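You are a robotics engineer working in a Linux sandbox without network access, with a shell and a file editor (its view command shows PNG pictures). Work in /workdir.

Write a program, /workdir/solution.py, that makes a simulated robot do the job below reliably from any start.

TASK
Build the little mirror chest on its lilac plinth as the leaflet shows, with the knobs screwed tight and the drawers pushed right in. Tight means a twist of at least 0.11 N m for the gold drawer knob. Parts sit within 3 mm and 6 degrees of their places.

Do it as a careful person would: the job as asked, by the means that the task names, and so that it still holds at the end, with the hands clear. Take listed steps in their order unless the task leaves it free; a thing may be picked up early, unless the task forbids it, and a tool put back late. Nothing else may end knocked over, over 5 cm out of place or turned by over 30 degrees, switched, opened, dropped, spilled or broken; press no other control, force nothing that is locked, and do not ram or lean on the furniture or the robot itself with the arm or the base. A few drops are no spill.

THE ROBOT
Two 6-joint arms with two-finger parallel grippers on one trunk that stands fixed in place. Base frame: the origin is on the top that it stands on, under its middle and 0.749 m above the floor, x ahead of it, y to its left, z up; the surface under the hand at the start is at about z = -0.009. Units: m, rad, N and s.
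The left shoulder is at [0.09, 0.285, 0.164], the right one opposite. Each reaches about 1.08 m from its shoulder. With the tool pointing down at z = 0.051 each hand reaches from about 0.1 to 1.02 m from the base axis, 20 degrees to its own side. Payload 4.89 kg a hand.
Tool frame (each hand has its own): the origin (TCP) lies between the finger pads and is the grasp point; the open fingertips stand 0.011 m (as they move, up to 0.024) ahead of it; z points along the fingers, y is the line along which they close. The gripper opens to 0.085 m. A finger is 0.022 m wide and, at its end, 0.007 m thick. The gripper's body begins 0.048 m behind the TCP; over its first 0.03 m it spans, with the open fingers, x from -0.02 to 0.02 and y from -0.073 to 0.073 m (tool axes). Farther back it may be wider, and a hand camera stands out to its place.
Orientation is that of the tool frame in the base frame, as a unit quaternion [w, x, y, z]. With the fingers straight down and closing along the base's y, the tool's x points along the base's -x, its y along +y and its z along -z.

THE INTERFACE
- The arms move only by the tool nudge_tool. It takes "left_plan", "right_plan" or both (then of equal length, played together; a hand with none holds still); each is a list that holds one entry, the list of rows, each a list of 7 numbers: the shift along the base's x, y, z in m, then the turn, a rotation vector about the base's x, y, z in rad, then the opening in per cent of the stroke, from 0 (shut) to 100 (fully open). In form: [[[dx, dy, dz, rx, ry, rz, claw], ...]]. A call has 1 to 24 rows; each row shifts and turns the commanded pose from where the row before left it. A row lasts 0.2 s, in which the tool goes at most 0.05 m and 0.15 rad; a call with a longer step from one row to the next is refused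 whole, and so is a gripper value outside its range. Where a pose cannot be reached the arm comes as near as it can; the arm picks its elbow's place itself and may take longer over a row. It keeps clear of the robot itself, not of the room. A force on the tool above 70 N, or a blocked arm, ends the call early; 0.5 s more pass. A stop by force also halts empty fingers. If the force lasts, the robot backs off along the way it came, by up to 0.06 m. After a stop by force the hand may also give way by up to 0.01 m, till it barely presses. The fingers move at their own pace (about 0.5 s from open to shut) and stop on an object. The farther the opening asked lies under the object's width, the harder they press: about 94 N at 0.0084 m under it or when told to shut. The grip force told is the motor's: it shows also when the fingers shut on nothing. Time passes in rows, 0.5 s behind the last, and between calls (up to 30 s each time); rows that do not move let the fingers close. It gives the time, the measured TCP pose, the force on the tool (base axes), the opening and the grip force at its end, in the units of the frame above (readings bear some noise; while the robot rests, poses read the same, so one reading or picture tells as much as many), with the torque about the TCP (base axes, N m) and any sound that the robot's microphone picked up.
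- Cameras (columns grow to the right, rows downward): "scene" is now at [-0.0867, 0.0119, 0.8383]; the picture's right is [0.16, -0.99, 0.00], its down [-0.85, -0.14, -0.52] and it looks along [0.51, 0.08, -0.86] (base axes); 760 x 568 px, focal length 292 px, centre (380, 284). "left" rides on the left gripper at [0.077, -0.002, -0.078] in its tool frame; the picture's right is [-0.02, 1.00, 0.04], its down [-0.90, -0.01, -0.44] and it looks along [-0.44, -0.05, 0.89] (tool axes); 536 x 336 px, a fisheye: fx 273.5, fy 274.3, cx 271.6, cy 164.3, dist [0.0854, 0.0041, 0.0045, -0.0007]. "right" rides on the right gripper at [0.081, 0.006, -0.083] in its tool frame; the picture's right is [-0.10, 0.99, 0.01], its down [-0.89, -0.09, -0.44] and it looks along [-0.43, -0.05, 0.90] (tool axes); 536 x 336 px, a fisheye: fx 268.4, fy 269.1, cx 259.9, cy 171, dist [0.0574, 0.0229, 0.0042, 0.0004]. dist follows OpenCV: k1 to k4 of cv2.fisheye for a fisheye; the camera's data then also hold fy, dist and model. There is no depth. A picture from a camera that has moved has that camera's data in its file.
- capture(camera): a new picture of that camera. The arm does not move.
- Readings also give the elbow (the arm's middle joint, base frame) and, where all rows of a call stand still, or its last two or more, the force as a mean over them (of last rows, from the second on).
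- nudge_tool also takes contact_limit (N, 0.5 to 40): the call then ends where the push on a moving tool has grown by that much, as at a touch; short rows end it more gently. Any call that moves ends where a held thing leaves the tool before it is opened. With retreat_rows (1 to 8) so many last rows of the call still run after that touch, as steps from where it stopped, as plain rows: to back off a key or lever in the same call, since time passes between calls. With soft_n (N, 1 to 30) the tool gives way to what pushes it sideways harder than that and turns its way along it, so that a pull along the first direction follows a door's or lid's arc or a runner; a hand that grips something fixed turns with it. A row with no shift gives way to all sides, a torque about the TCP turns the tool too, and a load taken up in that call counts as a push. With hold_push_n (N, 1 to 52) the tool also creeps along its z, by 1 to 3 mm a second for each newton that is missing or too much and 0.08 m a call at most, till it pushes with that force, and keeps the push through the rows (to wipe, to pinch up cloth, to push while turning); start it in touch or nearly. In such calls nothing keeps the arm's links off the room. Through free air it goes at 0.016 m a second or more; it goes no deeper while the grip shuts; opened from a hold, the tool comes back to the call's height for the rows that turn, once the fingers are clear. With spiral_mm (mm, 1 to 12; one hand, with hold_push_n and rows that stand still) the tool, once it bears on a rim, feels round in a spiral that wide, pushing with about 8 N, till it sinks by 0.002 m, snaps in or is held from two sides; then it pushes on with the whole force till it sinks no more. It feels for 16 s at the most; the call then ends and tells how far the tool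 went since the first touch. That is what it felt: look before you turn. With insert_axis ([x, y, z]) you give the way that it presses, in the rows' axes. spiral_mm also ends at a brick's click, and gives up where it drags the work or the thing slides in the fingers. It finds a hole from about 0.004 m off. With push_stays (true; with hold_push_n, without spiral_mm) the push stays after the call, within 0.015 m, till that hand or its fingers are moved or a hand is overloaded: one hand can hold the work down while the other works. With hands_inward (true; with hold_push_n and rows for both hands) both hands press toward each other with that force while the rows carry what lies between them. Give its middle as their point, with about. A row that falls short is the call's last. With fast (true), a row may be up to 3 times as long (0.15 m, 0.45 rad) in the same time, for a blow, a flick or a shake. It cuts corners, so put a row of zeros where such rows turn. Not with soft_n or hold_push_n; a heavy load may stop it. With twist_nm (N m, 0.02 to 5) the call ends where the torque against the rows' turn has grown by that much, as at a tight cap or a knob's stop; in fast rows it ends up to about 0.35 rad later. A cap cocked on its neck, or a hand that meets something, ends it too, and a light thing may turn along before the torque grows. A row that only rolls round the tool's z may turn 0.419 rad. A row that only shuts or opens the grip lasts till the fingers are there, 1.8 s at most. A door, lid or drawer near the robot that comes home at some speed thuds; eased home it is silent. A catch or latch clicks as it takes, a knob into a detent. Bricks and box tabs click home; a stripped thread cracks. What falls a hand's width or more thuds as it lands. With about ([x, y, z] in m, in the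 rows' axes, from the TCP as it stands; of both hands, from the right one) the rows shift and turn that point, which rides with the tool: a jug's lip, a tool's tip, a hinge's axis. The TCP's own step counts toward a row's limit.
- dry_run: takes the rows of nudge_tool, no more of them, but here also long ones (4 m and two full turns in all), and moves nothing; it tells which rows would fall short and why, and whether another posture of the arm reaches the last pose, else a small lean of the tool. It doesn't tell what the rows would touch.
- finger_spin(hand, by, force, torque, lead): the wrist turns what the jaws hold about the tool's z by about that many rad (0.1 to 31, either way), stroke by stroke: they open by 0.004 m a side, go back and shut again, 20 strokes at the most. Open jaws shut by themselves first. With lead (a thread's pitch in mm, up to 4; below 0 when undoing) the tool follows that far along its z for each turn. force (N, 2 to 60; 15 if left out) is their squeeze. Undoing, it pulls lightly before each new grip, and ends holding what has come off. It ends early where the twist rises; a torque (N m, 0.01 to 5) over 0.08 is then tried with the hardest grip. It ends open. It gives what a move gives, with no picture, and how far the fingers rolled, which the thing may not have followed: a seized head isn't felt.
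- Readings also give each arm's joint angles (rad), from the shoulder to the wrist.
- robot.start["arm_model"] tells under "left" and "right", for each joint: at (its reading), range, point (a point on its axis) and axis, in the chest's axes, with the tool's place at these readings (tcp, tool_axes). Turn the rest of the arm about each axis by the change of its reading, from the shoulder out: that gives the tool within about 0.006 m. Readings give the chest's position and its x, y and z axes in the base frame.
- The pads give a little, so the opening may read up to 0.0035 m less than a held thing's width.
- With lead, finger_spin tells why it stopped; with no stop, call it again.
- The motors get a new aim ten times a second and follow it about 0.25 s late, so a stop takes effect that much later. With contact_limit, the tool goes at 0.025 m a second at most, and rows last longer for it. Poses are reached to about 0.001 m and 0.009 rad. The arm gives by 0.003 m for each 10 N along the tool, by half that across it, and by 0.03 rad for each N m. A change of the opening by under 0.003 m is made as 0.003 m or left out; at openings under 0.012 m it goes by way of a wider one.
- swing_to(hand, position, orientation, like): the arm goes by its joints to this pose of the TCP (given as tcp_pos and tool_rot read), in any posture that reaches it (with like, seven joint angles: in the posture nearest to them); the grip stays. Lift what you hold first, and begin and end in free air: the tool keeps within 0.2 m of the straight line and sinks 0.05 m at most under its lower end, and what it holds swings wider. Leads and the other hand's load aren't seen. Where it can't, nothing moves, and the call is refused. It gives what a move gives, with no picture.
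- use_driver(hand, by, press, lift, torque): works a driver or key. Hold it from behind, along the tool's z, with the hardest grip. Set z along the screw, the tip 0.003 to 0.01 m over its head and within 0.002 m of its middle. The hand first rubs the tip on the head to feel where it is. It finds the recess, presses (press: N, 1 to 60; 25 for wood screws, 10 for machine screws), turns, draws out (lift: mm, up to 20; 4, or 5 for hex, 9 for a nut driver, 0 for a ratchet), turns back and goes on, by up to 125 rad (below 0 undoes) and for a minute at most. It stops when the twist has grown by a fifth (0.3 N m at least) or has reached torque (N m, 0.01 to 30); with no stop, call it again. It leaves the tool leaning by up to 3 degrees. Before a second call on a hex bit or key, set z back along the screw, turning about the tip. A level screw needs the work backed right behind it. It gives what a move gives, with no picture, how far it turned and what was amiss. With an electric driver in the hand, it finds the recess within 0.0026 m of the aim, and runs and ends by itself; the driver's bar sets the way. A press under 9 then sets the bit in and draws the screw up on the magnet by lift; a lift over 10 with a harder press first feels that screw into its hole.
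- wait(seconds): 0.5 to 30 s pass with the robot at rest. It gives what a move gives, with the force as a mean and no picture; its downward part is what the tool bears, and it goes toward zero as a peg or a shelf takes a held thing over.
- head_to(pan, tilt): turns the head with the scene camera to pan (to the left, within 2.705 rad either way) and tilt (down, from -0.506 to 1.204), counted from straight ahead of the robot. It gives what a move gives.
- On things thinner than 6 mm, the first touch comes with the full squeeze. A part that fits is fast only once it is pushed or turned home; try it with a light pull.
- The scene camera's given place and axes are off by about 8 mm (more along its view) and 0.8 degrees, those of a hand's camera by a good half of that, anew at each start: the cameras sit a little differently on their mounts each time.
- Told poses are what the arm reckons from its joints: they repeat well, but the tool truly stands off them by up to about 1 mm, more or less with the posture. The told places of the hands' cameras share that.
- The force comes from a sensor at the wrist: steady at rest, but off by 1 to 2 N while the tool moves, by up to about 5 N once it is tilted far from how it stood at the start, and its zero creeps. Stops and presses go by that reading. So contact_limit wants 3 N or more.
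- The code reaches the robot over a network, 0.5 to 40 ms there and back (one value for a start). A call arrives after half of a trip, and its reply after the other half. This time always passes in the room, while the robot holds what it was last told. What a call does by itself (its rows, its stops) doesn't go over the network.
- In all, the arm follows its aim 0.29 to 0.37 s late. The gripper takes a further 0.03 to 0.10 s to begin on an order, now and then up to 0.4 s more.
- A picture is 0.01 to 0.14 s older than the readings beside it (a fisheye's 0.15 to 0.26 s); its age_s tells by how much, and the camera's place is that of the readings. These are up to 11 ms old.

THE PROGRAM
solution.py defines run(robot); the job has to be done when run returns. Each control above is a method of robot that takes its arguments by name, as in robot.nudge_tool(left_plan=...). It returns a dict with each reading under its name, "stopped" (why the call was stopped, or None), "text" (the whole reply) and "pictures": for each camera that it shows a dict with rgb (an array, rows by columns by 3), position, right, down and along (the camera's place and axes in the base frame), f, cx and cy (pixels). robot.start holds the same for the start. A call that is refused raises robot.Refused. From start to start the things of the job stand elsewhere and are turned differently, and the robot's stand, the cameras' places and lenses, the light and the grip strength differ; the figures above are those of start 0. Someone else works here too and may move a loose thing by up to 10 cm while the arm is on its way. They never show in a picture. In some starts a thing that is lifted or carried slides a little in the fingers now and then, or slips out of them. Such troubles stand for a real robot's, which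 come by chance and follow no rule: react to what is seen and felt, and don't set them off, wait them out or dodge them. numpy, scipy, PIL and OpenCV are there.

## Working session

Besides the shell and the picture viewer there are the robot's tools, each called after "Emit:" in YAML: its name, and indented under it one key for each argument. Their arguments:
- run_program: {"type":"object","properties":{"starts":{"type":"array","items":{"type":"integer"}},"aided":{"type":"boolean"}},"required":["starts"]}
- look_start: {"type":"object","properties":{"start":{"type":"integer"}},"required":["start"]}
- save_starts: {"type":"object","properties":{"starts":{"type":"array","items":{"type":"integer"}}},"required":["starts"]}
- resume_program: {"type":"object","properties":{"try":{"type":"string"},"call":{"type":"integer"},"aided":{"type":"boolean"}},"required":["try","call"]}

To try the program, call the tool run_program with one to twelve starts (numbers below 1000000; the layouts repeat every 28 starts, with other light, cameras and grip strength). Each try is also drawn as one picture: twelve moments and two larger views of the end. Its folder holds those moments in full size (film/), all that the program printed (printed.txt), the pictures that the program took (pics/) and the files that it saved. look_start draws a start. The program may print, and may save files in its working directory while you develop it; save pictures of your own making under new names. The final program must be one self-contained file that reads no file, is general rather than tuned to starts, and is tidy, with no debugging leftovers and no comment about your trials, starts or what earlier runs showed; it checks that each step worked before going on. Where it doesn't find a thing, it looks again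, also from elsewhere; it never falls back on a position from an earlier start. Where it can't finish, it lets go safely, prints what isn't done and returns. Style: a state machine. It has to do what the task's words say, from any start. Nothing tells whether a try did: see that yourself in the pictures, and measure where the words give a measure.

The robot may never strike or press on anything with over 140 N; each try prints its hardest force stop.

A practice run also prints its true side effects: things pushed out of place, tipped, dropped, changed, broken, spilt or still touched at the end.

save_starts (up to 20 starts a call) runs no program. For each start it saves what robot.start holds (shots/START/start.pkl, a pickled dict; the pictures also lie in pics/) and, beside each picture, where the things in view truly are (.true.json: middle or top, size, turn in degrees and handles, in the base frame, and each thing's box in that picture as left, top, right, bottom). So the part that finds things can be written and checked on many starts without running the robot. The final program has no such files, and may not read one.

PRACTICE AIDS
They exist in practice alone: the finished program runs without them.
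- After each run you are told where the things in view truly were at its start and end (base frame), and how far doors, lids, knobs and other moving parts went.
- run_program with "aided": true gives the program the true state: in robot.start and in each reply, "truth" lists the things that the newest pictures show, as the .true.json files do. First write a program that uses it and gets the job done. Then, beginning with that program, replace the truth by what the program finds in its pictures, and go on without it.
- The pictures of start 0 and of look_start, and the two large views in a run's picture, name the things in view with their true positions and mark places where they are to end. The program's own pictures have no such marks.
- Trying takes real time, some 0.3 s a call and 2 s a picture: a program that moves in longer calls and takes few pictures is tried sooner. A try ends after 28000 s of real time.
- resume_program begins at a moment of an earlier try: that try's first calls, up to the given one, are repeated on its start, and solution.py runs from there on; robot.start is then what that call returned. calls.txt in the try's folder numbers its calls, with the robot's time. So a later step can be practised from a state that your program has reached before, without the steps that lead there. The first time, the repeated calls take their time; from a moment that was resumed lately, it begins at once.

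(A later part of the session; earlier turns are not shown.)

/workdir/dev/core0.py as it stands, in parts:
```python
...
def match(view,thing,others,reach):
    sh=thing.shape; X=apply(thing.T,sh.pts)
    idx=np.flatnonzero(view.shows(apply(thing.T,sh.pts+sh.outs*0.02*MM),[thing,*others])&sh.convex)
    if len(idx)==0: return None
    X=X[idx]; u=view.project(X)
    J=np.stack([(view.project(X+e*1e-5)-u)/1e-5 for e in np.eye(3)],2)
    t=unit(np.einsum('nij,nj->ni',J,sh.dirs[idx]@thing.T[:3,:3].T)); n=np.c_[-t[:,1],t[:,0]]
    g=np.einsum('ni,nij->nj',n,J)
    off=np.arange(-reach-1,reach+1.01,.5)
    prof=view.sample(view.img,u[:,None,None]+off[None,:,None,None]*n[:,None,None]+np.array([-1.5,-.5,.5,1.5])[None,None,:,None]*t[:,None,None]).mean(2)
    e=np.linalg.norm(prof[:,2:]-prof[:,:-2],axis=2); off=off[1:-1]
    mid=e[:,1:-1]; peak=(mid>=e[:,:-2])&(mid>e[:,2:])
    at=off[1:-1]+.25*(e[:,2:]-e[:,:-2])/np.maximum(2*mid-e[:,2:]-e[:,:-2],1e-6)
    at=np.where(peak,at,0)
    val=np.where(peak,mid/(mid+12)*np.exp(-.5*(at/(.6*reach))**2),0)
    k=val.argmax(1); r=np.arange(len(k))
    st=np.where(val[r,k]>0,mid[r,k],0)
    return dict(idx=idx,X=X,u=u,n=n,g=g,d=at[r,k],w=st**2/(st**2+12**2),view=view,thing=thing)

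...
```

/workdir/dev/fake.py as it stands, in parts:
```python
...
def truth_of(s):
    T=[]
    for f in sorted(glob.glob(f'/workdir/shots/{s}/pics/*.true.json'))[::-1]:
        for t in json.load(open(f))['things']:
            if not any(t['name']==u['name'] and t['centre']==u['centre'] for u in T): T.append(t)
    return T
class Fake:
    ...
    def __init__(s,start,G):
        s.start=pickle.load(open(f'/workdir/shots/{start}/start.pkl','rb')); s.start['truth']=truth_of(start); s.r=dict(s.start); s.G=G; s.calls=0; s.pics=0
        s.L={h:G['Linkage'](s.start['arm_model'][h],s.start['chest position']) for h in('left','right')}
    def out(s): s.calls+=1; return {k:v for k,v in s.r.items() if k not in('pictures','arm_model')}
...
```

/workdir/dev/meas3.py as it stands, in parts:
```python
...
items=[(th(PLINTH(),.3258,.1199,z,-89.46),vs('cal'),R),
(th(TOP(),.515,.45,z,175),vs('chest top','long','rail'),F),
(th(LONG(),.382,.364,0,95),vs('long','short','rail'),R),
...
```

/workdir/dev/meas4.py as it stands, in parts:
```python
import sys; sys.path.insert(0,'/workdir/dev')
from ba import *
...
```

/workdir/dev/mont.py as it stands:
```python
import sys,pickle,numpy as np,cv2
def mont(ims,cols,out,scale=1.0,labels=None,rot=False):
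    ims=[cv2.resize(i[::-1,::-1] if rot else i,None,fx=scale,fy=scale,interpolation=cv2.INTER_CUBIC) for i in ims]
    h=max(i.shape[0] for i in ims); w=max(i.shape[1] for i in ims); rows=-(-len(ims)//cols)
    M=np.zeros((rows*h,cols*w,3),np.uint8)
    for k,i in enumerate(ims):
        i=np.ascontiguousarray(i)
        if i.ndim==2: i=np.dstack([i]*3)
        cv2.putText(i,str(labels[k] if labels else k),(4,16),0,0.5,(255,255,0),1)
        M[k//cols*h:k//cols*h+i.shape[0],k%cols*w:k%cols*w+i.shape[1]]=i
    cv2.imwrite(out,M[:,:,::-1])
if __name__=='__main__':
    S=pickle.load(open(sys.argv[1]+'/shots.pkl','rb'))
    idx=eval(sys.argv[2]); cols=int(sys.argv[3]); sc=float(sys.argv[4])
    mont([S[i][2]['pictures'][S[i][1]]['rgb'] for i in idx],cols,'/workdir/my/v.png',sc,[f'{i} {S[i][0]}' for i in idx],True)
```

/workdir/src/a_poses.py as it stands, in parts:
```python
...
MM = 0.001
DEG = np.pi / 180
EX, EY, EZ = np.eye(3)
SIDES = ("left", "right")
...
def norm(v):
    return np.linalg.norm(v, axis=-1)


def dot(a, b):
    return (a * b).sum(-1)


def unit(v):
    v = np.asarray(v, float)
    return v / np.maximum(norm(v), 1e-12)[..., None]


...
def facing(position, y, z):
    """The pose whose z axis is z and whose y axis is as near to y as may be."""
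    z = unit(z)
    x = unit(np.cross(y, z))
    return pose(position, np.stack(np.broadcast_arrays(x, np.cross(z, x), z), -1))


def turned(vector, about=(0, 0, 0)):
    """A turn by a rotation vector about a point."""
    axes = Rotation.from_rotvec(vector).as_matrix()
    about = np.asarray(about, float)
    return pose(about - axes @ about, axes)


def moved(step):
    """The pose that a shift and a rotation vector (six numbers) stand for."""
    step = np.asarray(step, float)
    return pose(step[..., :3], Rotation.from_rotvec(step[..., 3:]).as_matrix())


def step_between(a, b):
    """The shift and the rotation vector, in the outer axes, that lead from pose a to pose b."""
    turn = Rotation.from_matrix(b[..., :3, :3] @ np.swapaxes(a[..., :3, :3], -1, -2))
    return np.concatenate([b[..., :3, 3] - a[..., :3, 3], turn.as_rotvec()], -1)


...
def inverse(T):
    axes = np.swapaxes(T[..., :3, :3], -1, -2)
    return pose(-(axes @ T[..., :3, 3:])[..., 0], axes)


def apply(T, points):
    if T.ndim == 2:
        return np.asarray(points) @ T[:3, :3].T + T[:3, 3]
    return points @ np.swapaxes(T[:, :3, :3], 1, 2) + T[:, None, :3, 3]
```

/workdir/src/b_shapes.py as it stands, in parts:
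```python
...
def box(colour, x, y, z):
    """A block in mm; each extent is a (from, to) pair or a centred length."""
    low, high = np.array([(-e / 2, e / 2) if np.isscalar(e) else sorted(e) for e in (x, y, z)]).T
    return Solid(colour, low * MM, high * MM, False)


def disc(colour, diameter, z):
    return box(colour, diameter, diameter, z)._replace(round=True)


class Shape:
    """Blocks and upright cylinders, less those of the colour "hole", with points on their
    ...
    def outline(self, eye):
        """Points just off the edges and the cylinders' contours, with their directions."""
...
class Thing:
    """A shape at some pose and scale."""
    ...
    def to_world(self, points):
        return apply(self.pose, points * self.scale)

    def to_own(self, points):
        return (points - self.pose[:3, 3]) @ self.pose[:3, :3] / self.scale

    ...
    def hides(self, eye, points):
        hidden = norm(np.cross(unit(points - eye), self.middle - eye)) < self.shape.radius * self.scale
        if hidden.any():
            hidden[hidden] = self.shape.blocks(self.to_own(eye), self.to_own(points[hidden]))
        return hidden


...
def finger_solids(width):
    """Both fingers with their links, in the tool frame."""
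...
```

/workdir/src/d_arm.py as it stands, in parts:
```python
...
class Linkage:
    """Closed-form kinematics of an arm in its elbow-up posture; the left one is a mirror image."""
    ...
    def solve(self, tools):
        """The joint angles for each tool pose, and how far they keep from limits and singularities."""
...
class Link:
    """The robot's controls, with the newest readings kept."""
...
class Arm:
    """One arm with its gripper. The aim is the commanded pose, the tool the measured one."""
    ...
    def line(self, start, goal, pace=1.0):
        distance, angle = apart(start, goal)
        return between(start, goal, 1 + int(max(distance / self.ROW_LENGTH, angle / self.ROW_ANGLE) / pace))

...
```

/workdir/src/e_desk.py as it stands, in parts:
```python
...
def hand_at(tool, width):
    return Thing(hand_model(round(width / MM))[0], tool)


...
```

View /workdir/my/v.png

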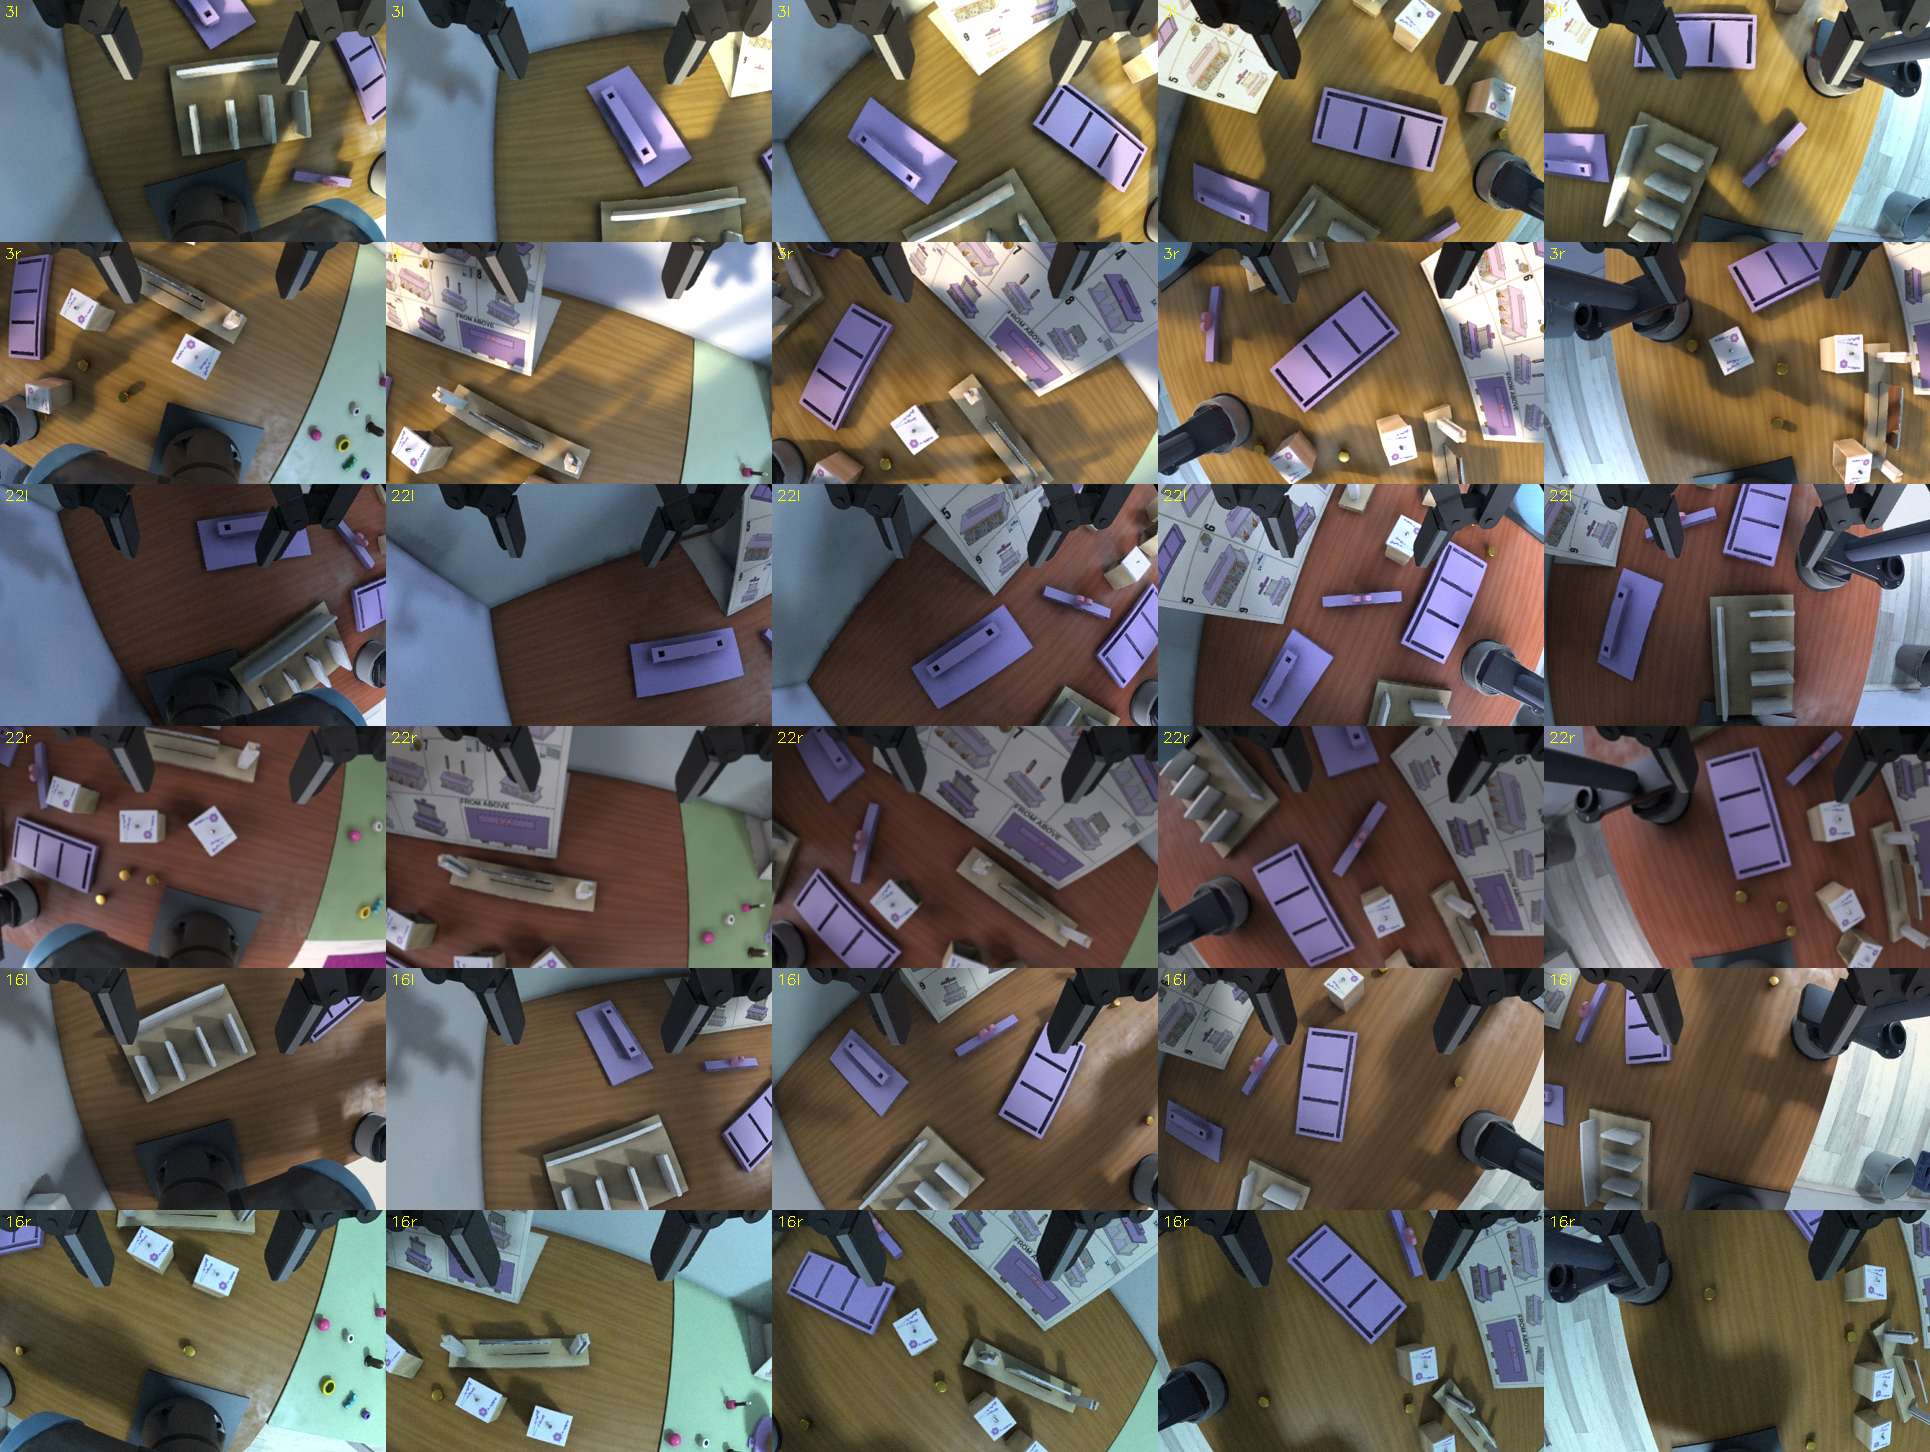

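```bash
cd /workdir; grep -n -i "stop\|block" runs/013_start22/calls.txt | head; python3 - <<'EOF'
import sys,pickle,glob; sys.path.insert(0,'dev'); from mont import *
ims=[];lab=[]
for s in (3,22,16,25,15,10):
    S=pickle.load(open(f'runs/013_start{s}/shots.pkl','rb')); ims.append(S[0][2]['pictures']['scene']['rgb']); lab.append(s)
mont(ims,3,'my/v.png',.85,lab)
EOF
```

```text
(no output)
```

View /workdir/my/v.png

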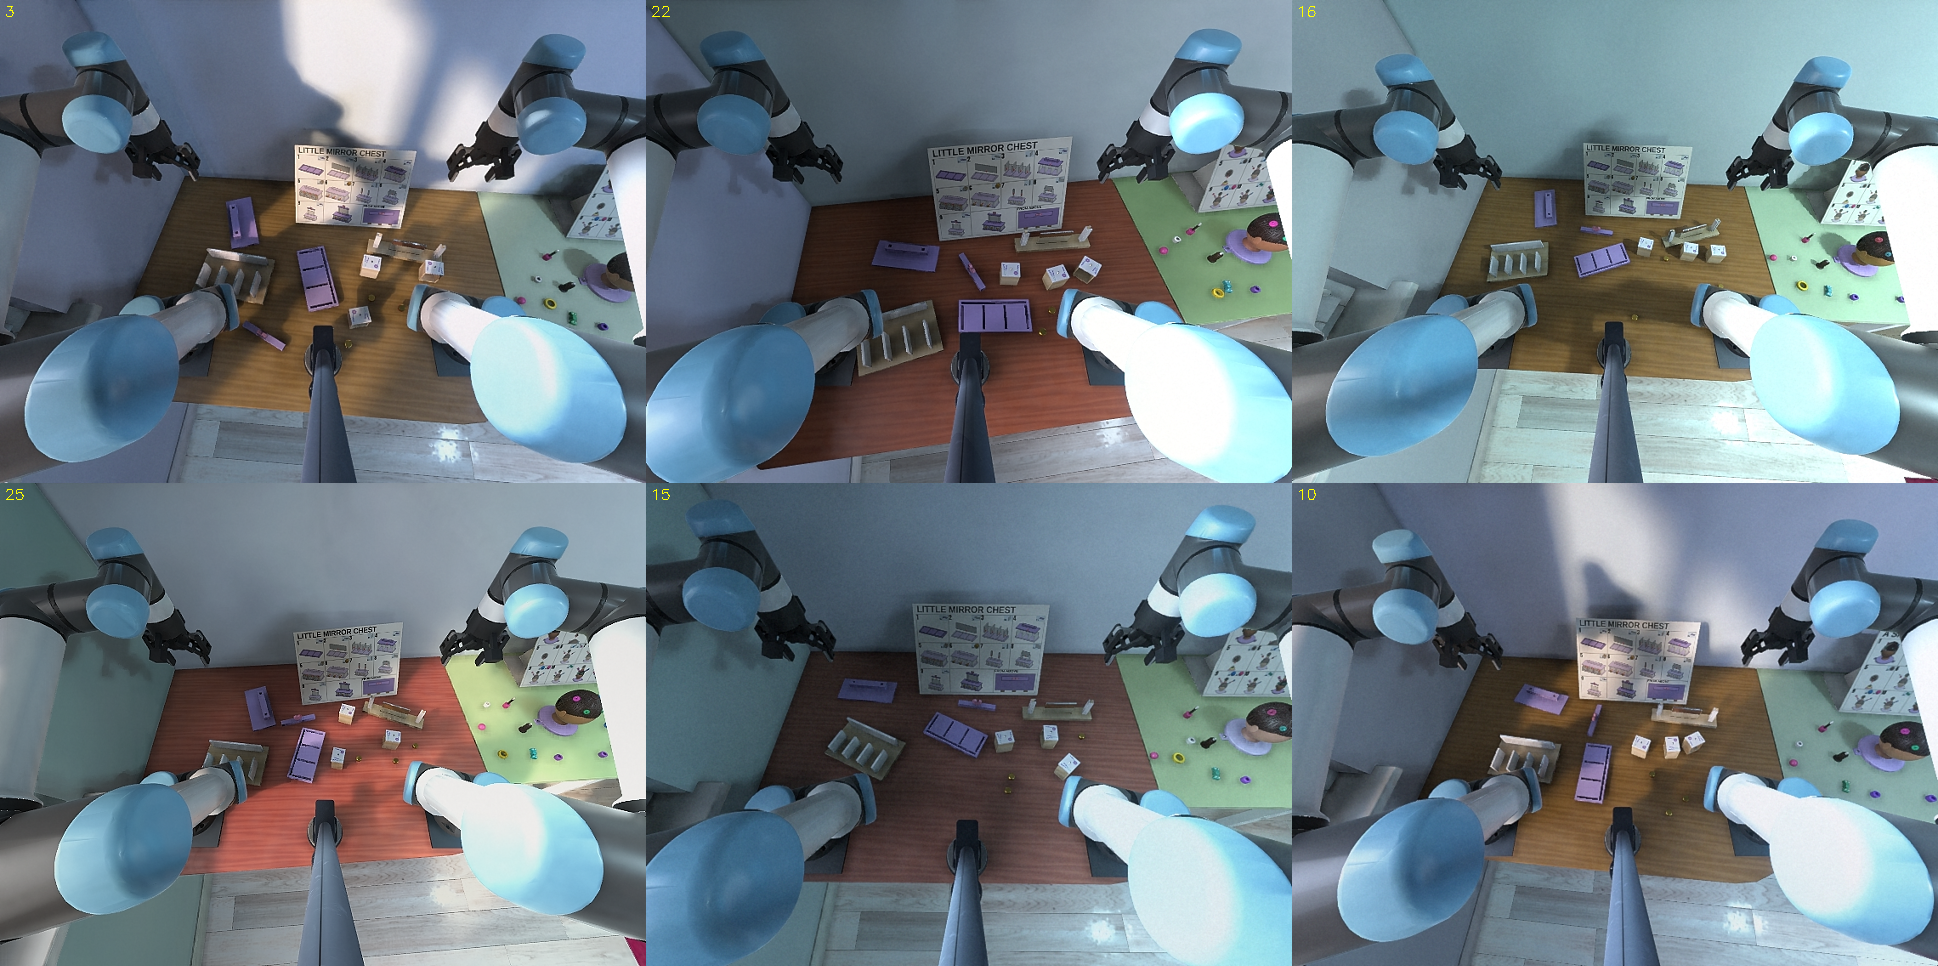

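```bash
cd /workdir
cat > src/c_parts.py <<'EOF'


# ------------------------------------------------------------------ the kit, in mm at scale 1

WALL_XS, BAY_XS, POST_XS = (-94.5, -31.5, 31.5, 94.5), (-63, 0, 63), (-56, 56)


def slots(z):
    return [box("hole", 196.5, (33.75, 41.25), z)] + [
        box("hole", (x - 3.75, x + 3.75), (-40.25, 30.25), z) for x in WALL_XS]


PLINTH = Shape([box("lilac", 210, 94, (3, 16)), *slots((10, 16))])
LONG_WALL = Shape([box("white", 195.6, 6.6, (0, 57))])
SHORT_WALL = Shape([box("white", 6.6, 69.6, (0, 57))])
TOP = Shape([box("lilac", 210, 94, (0, 8)), box("lilac", 144, (8, 32), (8, 26)), *slots((0, 5))]
            + [box("hole", (x - 5.25, x + 5.25), (14.75, 25.25), (15, 26)) for x in POST_XS])
DRAWER = Shape([box("wood", 53, (-22, 19), (0, 66)), box("white", 54, 44, (66, 72)),
                disc("steel", 5, (72, 80)), box("hole", 47, (-19, 19), (3, 66))], 2 * MM)
KNOB = Shape([disc("gold", 20.4, (7, 17.5)), disc("gold", 13.5, (0, 7))], 1.5 * MM)
POST = Shape([box("white", 16, 16, (10, 84)), box("hole", (2, 8), 6, (10, 84)),
              box("wood", (-6, 1), 7, (84, 91)), box("wood", 10, 10, (0, 10))], 2 * MM)
PANE = Shape([box("mirror", 107, 5, (0, 71))])
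RAIL = Shape([box("lilac", 140, 18, (0, 16)), box("pink", 30, 8, (16, 41.6))])
WALL_RACK = Shape([box("wood", 230, 150, (0, 14))])
POST_RACK = Shape([box("wood", 250, 50, (0, 14))])
EOF
cat > src/f_views.py <<'EOF'


# ------------------------------------------------------------------ pictures and edge fitting

Edges = namedtuple("Edges", "points pixels normals gains contrast")


class Camera:
    """The corrections to what the robot tells about one of its cameras."""

    DOUBT = np.array([4 * MM] * 3 + [0.7 * DEG] * 3 + [0.007, 0.005, 2, 2])

    def __init__(self):
        self.correct(np.zeros(10))

    def correct(self, values):
        self.mount, (self.zoom, self.bulge), self.slip = moved(values[:6]), values[6:8], values[8:]


class View:
    """One picture, with the hands (things) and arms (spheres) that stood in its way."""

    SAMPLES_PER_PIXEL = 2

    def __init__(self, picture, camera, hands, spheres):
        self.picture, self.camera, self.hands, self.spheres = picture, camera, hands, spheres
        self.image = np.asarray(picture["rgb"], np.float32)
        self.told = facing(picture["position"], picture["down"], picture["along"])

    @property
    def pose(self):
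        return self.told @ self.camera.mount

    @property
    def eye(self):
        return self.pose[:3, 3]

    def project(self, points):
        data, camera, where = self.picture, self.camera, self.pose
        own = (points - where[:3, 3]) @ where[:3, :3]
        angle = np.minimum(np.arctan2(norm(own[..., :2]), own[..., 2]), 1.5)
        if data.get("dist") is None:
            radius = np.tan(angle)
        else:
            radius = angle * np.polyval([*data["dist"][::-1], 1], angle ** 2)
        radius = (radius + camera.bulge * angle ** 3) * (1 + camera.zoom)
        focal = [data["f"], data.get("fy", data["f"])]
        return unit(own[..., :2]) * radius[..., None] * focal + [data["cx"], data["cy"]] + camera.slip - 0.5

    def shows(self, points, things=()):
        """Whether each point lies in the picture with nothing in front of it."""
        pixels, eye = self.project(points), self.eye
        shown = ((pixels > 3) & (pixels < np.array(self.image.shape[1::-1]) - 4)).all(1)
        rays, centres = points[shown] - eye, self.spheres - eye
        depths = unit(rays) @ centres.T
        crossed = (dot(centres, centres) - depths ** 2 < np.tile(Linkage.RADII, 2) ** 2)
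        shown[shown] = ~(crossed & (depths > 0) & (depths < norm(rays)[:, None])).any(1)
        for thing in [*things, *self.hands]:
            if shown.any():
                shown[shown] = ~thing.hides(eye, points[shown])
        return shown

    @staticmethod
    def sample(image, pixels, smooth=cv2.INTER_LINEAR):
        if not len(pixels):
            return np.zeros(pixels.shape[:-1] + image.shape[2:])
        flat = pixels.reshape(len(pixels), -1, 2).astype(np.float32)
        values = cv2.remap(image, flat, None, smooth, borderMode=cv2.BORDER_REPLICATE)
        return values.reshape(pixels.shape[:-1] + image.shape[2:])

    def edges(self, thing, others, reach):
        """The visible edge points of a thing, and the contrast on a line of pixels across each.

        gains tell by how many pixels along that line a point moves for a shift in space.
        """
        points, ways = thing.shape.outline(thing.to_own(self.eye))
        points = thing.to_world(points)
        shown = self.shows(points, [thing, *(other for other in others if other is not thing)])
        points, ways = points[shown], ways[shown] @ thing.pose[:3, :3].T
        pixels = self.project(points)
        slopes = (self.project(points[:, None] + 1e-5 * np.eye(3)) - pixels[:, None]) / 1e-5
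        along = unit(np.einsum("nij,ni->nj", slopes, ways))
        normals = along[:, ::-1] * [-1, 1]
        k = self.SAMPLES_PER_PIXEL
        offsets = np.arange(-reach * k - 1, reach * k + 2) / k
        grid = (pixels[:, None, None] + offsets[:, None, None] * normals[:, None, None]
                + np.arange(-2, 3)[:, None] * along[:, None, None])
        profile = self.sample(self.image, grid, cv2.INTER_CUBIC).mean(2)
        contrast = norm(profile[:, 2:] - profile[:, :-2]) / (4 + 0.07 * profile[:, 1:-1].mean(2))
        return Edges(points, pixels, normals, np.einsum("nij,nj->ni", slopes, normals), contrast)


def nearest_peaks(contrast):
    """For each line of contrast: the offset in pixels of the likeliest edge, and a weight for it."""
    before, middle, after = contrast[:, :-2], contrast[:, 1:-1], contrast[:, 2:]
    peak = (middle >= before) & (middle > after)
    half = (middle.shape[1] - 1) / 2
    offsets = np.arange(-half, half + 1) + peak * (after - before) / np.maximum(4 * middle - 2 * (after + before), 1e-9)
    merit = peak * middle / (middle + 1) * np.exp(-1.4 * (offsets / (half + 1)) ** 2)
    best = (np.arange(len(merit)), merit.argmax(1))
    strength = (middle * peak)[best]
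    return offsets[best] / View.SAMPLES_PER_PIXEL, strength ** 2 / (strength ** 2 + 1)


def gather_edges(thing, views, others, reach):
    return Edges(*map(np.concatenate, zip(*(view.edges(thing, others, reach) for view in views))))


def best_step(gains, contrast, start):
    """Search the steps that stay within the unit box for the one that puts most points on edges."""
    rng = np.random.default_rng(0)
    some = rng.permutation(len(gains))[:300]
    gains, merit = gains[some] * View.SAMPLES_PER_PIXEL, contrast[some] / (contrast[some] + 1.5)
    steps = rng.uniform(-1, 1, (5000, 6)) * rng.uniform(0.3, 1.3, (5000, 1)).clip(0, 1) - start
    pixel = 1 / np.maximum(np.sqrt((gains ** 2).mean(0)), 8)
    for blur, kept in ((3, 60), (2, 20), (1, 6), (0.5, 1)):
        columns = np.rint(steps @ gains.T + merit.shape[1] // 2).astype(int).clip(0, merit.shape[1] - 1)
        scores = ndimage.gaussian_filter1d(merit, blur)[np.arange(len(merit)), columns].mean(1)
        best = steps[np.argsort(0.01 * dot(steps + start, steps + start) - scores)[:kept]]
        steps = np.vstack([best, np.repeat(best, 900 // kept, 0) + rng.normal(size=(900, 6)) * blur * pixel * 0.7])
    return best[0]


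def fit(thing, views, others, slack, frame=None):
    """Move the thing till its edges lie on those in the views; tells the share that then do.

    slack is how far it may shift and turn along the axes of the frame (level, at its middle,
    if left out).
    """
    frame = pose(thing.middle) if frame is None else frame
    start, slack, state = thing.pose, np.asarray(slack), np.zeros(6)

    def measure(reach):
        thing.pose = frame @ moved(state * slack) @ inverse(frame) @ start
        edges = gather_edges(thing, views, others, reach)
        levers = np.cross(edges.points - apply(frame, (state * slack)[:3]), edges.gains)
        return np.hstack([edges.gains @ frame[:3, :3], levers @ frame[:3, :3]]) * slack, edges.contrast

    gains, _ = measure(1)
    if len(gains) < 12:
        return 0.0
    reach = min(45, round(np.abs(gains).sum(1).max()) + 2)
    if reach > 4:
        state += best_step(*measure(reach), state)
    for reach in (3, 2, 2):
        gains, contrast = measure(reach)
        offsets, weights = nearest_peaks(contrast)
        step = np.zeros(6)
        for width in reach * np.array([1, 0.5, 0.35, 0.3]):
            weighted = gains.T * weights / (1 + ((offsets - gains @ step) / width) ** 2) ** 2
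            step = np.linalg.solve(weighted @ gains + 6 * np.eye(6), weighted @ offsets - 6 * state)
        state += step
    offsets, weights = nearest_peaks(measure(2)[1])
    return float(np.sum(weights * (np.abs(offsets) < 0.8)) / max(len(offsets), 12))


def slack(shift, turn, rise=0.5, lean=0.15):
    """The slack (mm, degrees) of something that stands on a level surface."""
    return np.array([shift, shift, rise, 0, 0, 0]) * MM + np.array([0, 0, 0, lean, lean, turn]) * DEG


def calibrate(plinth, views):
    """Adjust the cameras and the plinth's pose and scale till all views agree about the plinth.

    Tells the error that is left in each view, in pixels.
    """
    cameras = list(dict.fromkeys(view.camera for view in views))
    start, scale = plinth.pose, plinth.scale
    doubt = np.r_[slack(30, 10, 15, 0.05), 0.05, np.tile(np.r_[Camera.DOUBT, slack(0.5, 0.1, 0.5, 0.1)], len(cameras))]

    def adopt(state):
        """Apply the state; gives the plinth as each camera's arm reckons it."""
        values = state * doubt
        plinth.pose, plinth.scale = start @ moved(values[:6]), scale * (1 + values[6])
        seen = {}
        for camera, own in zip(cameras, values[7:].reshape(-1, 16)):
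            camera.correct(own[:10])
            seen[camera] = Thing(PLINTH, plinth.pose @ moved(own[10:]), plinth.scale)
        return seen

    def sighting(view, freedom):
        alone = Thing(PLINTH, plinth.pose, plinth.scale)
        fit(alone, [view], (), freedom, facing(alone.middle, view.pose[:3, 1], alone.middle - view.eye))
        edges = view.edges(alone, (), 2)
        offsets, weights = nearest_peaks(edges.contrast)
        targets = edges.pixels + offsets[:, None] * edges.normals
        return alone.to_own(edges.points), targets, edges.normals, weights / (1 + (offsets / 0.6) ** 2)

    def misses(state):
        seen = adopt(state)
        return [dot(view.project(seen[view.camera].to_world(points)) - targets, normals)
                for view, (points, targets, normals, _) in zip(views, sightings)]

    state = np.zeros(len(doubt))
    for freedom, widths in ((slack(16, 4, 20, 1), (20, 5, 2, 1)), (slack(2, 0.5, 3, 0.5), (1, 0.7, 0.7))):
        sightings = [sighting(view, freedom) for view in views]
        weights = np.concatenate([weights for *_, weights in sightings])
        for width in widths:
            now = np.concatenate(misses(state))
            gains = np.array([np.concatenate(misses(state + 1e-4 * e)) - now for e in np.eye(len(state))]) / 1e-4
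            weighted = gains * weights / (1 + (now / width) ** 2) ** 2
            state -= np.linalg.solve(weighted @ gains.T + np.eye(len(state)), weighted @ now + state)
        errors = [np.median(np.abs(miss)) if len(miss) else 0.0 for miss in misses(state)]
    return np.array(errors)
EOF
cat > dev/lib.py <<'EOF'
import sys,os,pickle,json,glob,time
sys.path.insert(0,'/workdir/dev'); os.chdir('/workdir')
for _f in sorted(glob.glob('/workdir/src/*.py')): exec(compile(open(_f).read(),_f,'exec'))
from mont import mont
from fake import truth_of,Fake
np.set_printoptions(suppress=True,linewidth=200)
def show(T): return np.round(T[:3,3]*1000,2).tolist()+np.round(Rotation.from_matrix(T[:3,:3]).as_euler('xyz',degrees=True),2).tolist()
def views_of(path,start):
    S=pickle.load(open(path,'rb')); st=pickle.load(open(f'shots/{start}/start.pkl','rb')); cams={h:Camera() for h in(*SIDES,'scene')}; V=[]
    class R: pass
    R.start=st; link=Link(R); arms=[Arm(link,s) for s in SIDES]
    for n,h,r in S:
        link.readings.update(r); v=View(r['pictures'][h],cams[h],[hand_at(a.tool,a.width) if a.side!=h else Thing(Shape(finger_solids(a.width),None),a.tool) for a in arms],np.vstack([a.spheres for a in arms])); v.name=n; v.side=h; V.append(v)
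        if h in SIDES: v.tool=arms[SIDES.index(h)].tool
    return V
KEYS={'plinth':PLINTH,'short':SHORT_WALL,'long':LONG_WALL,'chest top':TOP,'floral':DRAWER,'post':POST,'pane':PANE,'rail':RAIL,'knob':KNOB}
def true_things(start):
    T=truth_of(start); s=[t for t in T if 'plinth' in t['name']][0]['size'][0]/.21; out=[]
    for t in T:
        for k,sh in KEYS.items():
            if k in t['name']: o=Thing(sh,pose([*t['centre'][:2],t['foot_top_z'][0]])@turned(EZ*t['yaw']*DEG),s); o.key=k; out.append(o)
    return out
def draw(view,things,k=2,others=()):
    im=cv2.resize(np.asarray(view.picture['rgb']),None,fx=k,fy=k,interpolation=cv2.INTER_CUBIC)
    for t in things:
        for u in view.edges(t,[*things,*others],1).pixels: cv2.circle(im,tuple(int(x) for x in np.round(((u+.5)*k-.5)*8)),6,(0,255,0),-1,cv2.LINE_AA,3)
    return im
def crop(view,thing,things,size=300,pad=1.25,marks=True):
    u=view.project(thing.to_world(thing.shape.edge_points)); c=(u.min(0)+u.max(0))/2; k=size/max(np.ptp(u,axis=0).max()*pad,20)
    M=np.array([[k,0,size/2-k*c[0]],[0,k,size/2-k*c[1]]]); im=cv2.warpAffine(np.asarray(view.picture['rgb']),M,(size,size),flags=cv2.INTER_CUBIC)
    if marks:
        for u in view.edges(thing,things,1).pixels: cv2.circle(im,tuple(int(x) for x in np.round((M[:,:2]@u+M[:,2])*8)),6,(0,255,0),-1,cv2.LINE_AA,3)
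    return im
EOF
cat > dev/t_cal.py <<'EOF'
from lib import *
rng=np.random.default_rng(1)
for s in (3,22,15,25,16,10):
    V=views_of(f'runs/013_start{s}/shots.pkl',s); t=[t for t in true_things(s) if t.key=='plinth'][0]; T0=t.pose.copy(); s0=t.scale
    cal=[v for v in V if v.name.startswith('cal')]
    for sub in (range(12),(0,2,4,6,8,9,11),(1,3,6,8,11)):
        for v in V: v.camera.correct(np.zeros(10))
        t.pose=T0@moved([.004,-.004,.003,0,0,.03]); t.scale=s0*1.02; t0=time.time()
        e=calibrate(t,[v for v in cal if int(v.name[3:]) in sub]); dt=time.time()-t0
        E={h:[] for h in SIDES}
        for v in cal:
            p=Thing(PLINTH,t.pose,t.scale); fit(p,[v],(),slack(3,1,3,.2)); E[v.side].append(step_between(t.pose,p.pose)*1000)
        print(s,len(sub),'%.1fs'%dt,'L %.1f/%.1f'%(t.scale*210,s0*210),'d',np.round(step_between(T0,t.pose)[:3]*1000,1),'err %.2f %.2f'%(np.median(e),e.max()),*[np.round(np.std(E[h],0)[[0,1,2,5]],2) for h in SIDES],np.round(np.mean(E['left'],0)-np.mean(E['right'],0),1)[:3],np.round(cal[0].camera.mount[:3,3]*1000,1),np.round(cal[-1].camera.mount[:3,3]*1000,1))
EOF
python3 dev/t_cal.py
```

```text
3 12 3.6s L 214.4/214.0 d [ 0.2 -0.2  0.5] err 0.22 0.35 [0.06 0.07 0.13 0.6 ] [0.14 0.09 0.2  0.37] [ 0.5 -0.6  0.1] [2.5 1.8 1.2] [ 1.6 -0.7 -0.7]
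3 7 2.1s L 214.4/214.0 d [ 0.2 -0.2  0.5] err 0.22 0.29 [0.08 0.11 0.15 0.71] [0.14 0.08 0.22 0.43] [ 0.5 -0.6 -0.1] [2.6 1.8 1.5] [ 1.8 -0.8 -0.3]
3 5 1.5s L 214.5/214.0 d [ 0.2 -0.2  0.5] err 0.21 0.34 [0.11 0.12 0.23 0.66] [0.17 0.14 0.2  0.37] [ 0.5 -0.6  0.1] [2.1 1.6 0.5] [ 1.7 -0.7  0.1]
22 12 3.0s L 216.4/216.0 d [-0.6  0.2  0.3] err 0.29 0.52 [0.09 0.11 0.1  0.49] [0.13 0.17 0.3  0.69] [-0.2  0.4  0. ] [  2.8  -0.5 -15.6] [ 1.7  2.2 -1.1]
22 7 1.8s L 216.4/216.0 d [-0.6  0.2  0.5] err 0.29 0.52 [0.17 0.09 0.13 0.46] [0.17 0.19 0.3  0.62] [-0.2  0.4  0.3] [  2.6  -0.3 -15.5] [ 1.7  1.9 -1.5]
22 5 1.2s L 216.6/216.0 d [-0.5  0.2  0.6] err 0.32 0.51 [0.18 0.11 0.1  0.45] [0.21 0.23 0.49 1.32] [-0.2  0.4  0.3] [  3.2  -0.7 -14.8] [ 1.6  2.3 -0.1]
15 12 3.6s L 194.9/194.0 d [-0.1 -0.7  0.1] err 0.32 0.48 [0.19 0.15 0.21 0.89] [0.14 0.15 0.25 0.54] [0.1 0.2 1. ] [-0.3 -0.8 -0.2] [-1.2 -1.4  3.4]
15 7 2.1s L 195.2/194.0 d [-0.1 -0.7  0. ] err 0.31 0.44 [0.24 0.14 0.38 0.75] [0.29 0.15 0.25 0.53] [-0.   0.3  1.5] [-0.6 -0.7 -0.7] [-1.5 -1.8  2.9]
15 5 1.4s L 195.6/194.0 d [-0.1 -0.6 -0. ] err 0.34 0.47 [0.14 0.28 0.28 1.02] [0.3  0.23 0.27 0.69] [0.  0.3 1.5] [-0.7 -0.6 -0.3] [-1.7 -1.8  2.7]
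25 12 3.3s L 197.9/197.0 d [-0.5 -0.8  0.1] err 0.28 0.81 [0.1  0.21 0.31 1.02] [0.34 0.34 0.38 0.99] [-0.8  0.4  0.1] [ 2.1 -5.4  7. ] [-2.1 -1.6  0.7]
25 7 2.1s L 197.4/197.0 d [-0.5 -0.8  0.4] err 0.26 0.67 [0.21 0.33 0.36 1.06] [0.4  0.36 0.46 1.35] [-0.8  0.4  0.8] [ 1.  -4.6  7.9] [-3.2 -1.9  0.1]
25 5 1.5s L 197.2/197.0 d [-0.6 -0.7  0.3] err 0.26 0.47 [0.32 0.29 0.37 1.06] [0.43 0.43 0.47 1.69] [-0.6  0.5 -0.2] [ 1.4 -4.9  5.9] [-2.8  0.7  2.4]
16 12 3.6s L 196.3/196.0 d [ 0.1  0.  -0.1] err 0.24 0.32 [0.22 0.14 0.44 0.73] [0.15 0.19 0.24 0.66] [-0.2 -0.3 -0.4] [ 2.3 -4.9  1.9] [ 3.1 -1.   7.3]
16 7 2.2s L 196.4/196.0 d [ 0.1  0.1 -0.2] err 0.21 0.29 [0.25 0.2  0.43 0.73] [0.24 0.17 0.3  1.5 ] [-0.1 -0.3 -0.6] [ 2.5 -5.   1. ] [ 3.2 -0.6  8.2]
16 5 1.5s L 195.8/196.0 d [ 0.1 -0.   0.2] err 0.21 0.36 [0.25 0.22 0.49 0.68] [0.24 0.23 0.25 0.52] [-0.1 -0.3 -0.4] [ 2.3 -4.4  2.6] [ 4.  -0.6  6.4]
10 12 2.7s L 200.5/200.0 d [-0.2  0.7  0.1] err 0.16 0.26 [0.08 0.08 0.22 0.62] [0.15 0.11 0.15 0.55] [-0.2 -0.1 -0.1] [ 6.1 -3.   8.2] [ 3.1  1.8 -3. ]
10 7 1.5s L 200.6/200.0 d [-0.2  0.7  0. ] err 0.13 0.24 [0.08 0.12 0.23 0.62] [0.23 0.13 0.2  0.58] [-0.1 -0.  -0.2] [ 6.2 -3.2  7.9] [ 2.8  2.  -1.9]
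10 5 1.2s L 200.8/200.0 d [-0.1  0.7 -0. ] err 0.13 0.22 [0.14 0.16 0.34 0.51] [0.21 0.19 0.22 0.53] [-0.1 -0.  -0.2] [ 5.6 -3.2  7.1] [ 3.3  1.6 -2.6]
```

```bash
cd /workdir; sed -i 's/DOUBT = np.array(\[4 \* MM\] \* 3 + /DOUBT = np.array([5 * MM, 5 * MM, 8 * MM] + /' src/f_views.py; cat > dev/t_cal2.py <<'EOF'
from lib import *
ims=[]
for s in (25,15,22):
    V=views_of(f'runs/013_start{s}/shots.pkl',s); t=[t for t in true_things(s) if t.key=='plinth'][0]
    cal=[v for v in V if v.name.startswith('cal')]; e=calibrate(t,cal); print(s,e.round(2),[(round(c.zoom,4),round(c.bulge,4),c.slip.round(1)) for c in(cal[0].camera,cal[-1].camera)])
    for i in np.argsort(-e)[:2]:
        v=cal[i]; p=Thing(PLINTH,t.pose,t.scale); fit(p,[v],(),slack(3,1,3,.2)); E=v.edges(p,(),2); o,w=nearest_peaks(E.contrast); k=2.5
        c=E.pixels.mean(0); M=np.array([[k,0,330-k*c[0]],[0,k,300-k*c[1]]]); im=cv2.warpAffine(v.picture['rgb'],M,(660,600),flags=cv2.INTER_CUBIC)
        for u,n,d,ww in zip(E.pixels,E.normals,o,w):
            a=M[:,:2]@u+M[:,2]; cv2.line(im,tuple(int(x) for x in a*8),tuple(int(x) for x in (a+n*d*20)*8),(0,255,0) if ww>.6 else (255,0,0),1,cv2.LINE_AA,3)
        ims.append(im)
mont(ims,3,'my/v.png')
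EOF
python3 dev/t_cal2.py
```

```text
25 [0.24 0.38 0.29 0.21 0.25 0.44 0.29 0.42 0.32 0.29 0.45 0.17 0.51 0.15 0.2  0.81 0.17 0.28 0.21 0.46 0.12 0.21 0.37] [(np.float64(0.0024), np.float64(-0.0016), array([-1. ,  0.5])), (np.float64(0.0042), np.float64(0.0026), array([-2.8,  0.3]))]
15 [0.41 0.48 0.32 0.43 0.37 0.4  0.35 0.4  0.31 0.34 0.29 0.41 0.24 0.25 0.23 0.26 0.26 0.29 0.41 0.33 0.26 0.24 0.28 0.31] [(np.float64(0.0042), np.float64(-0.0027), array([-2.4,  1.8])), (np.float64(0.0002), np.float64(-0.0004), array([-1.1,  0.1]))]
22 [0.23 0.22 0.17 0.21 0.22 0.19 0.22 0.19 0.19 0.33 0.41 0.25 0.34 0.33 0.42 0.34 0.41 0.52 0.33 0.5 ] [(np.float64(0.0033), np.float64(-0.0017), array([-1.2, -0.1])), (np.float64(0.0045), np.float64(-0.0041), array([-2.3,  2. ]))]
```

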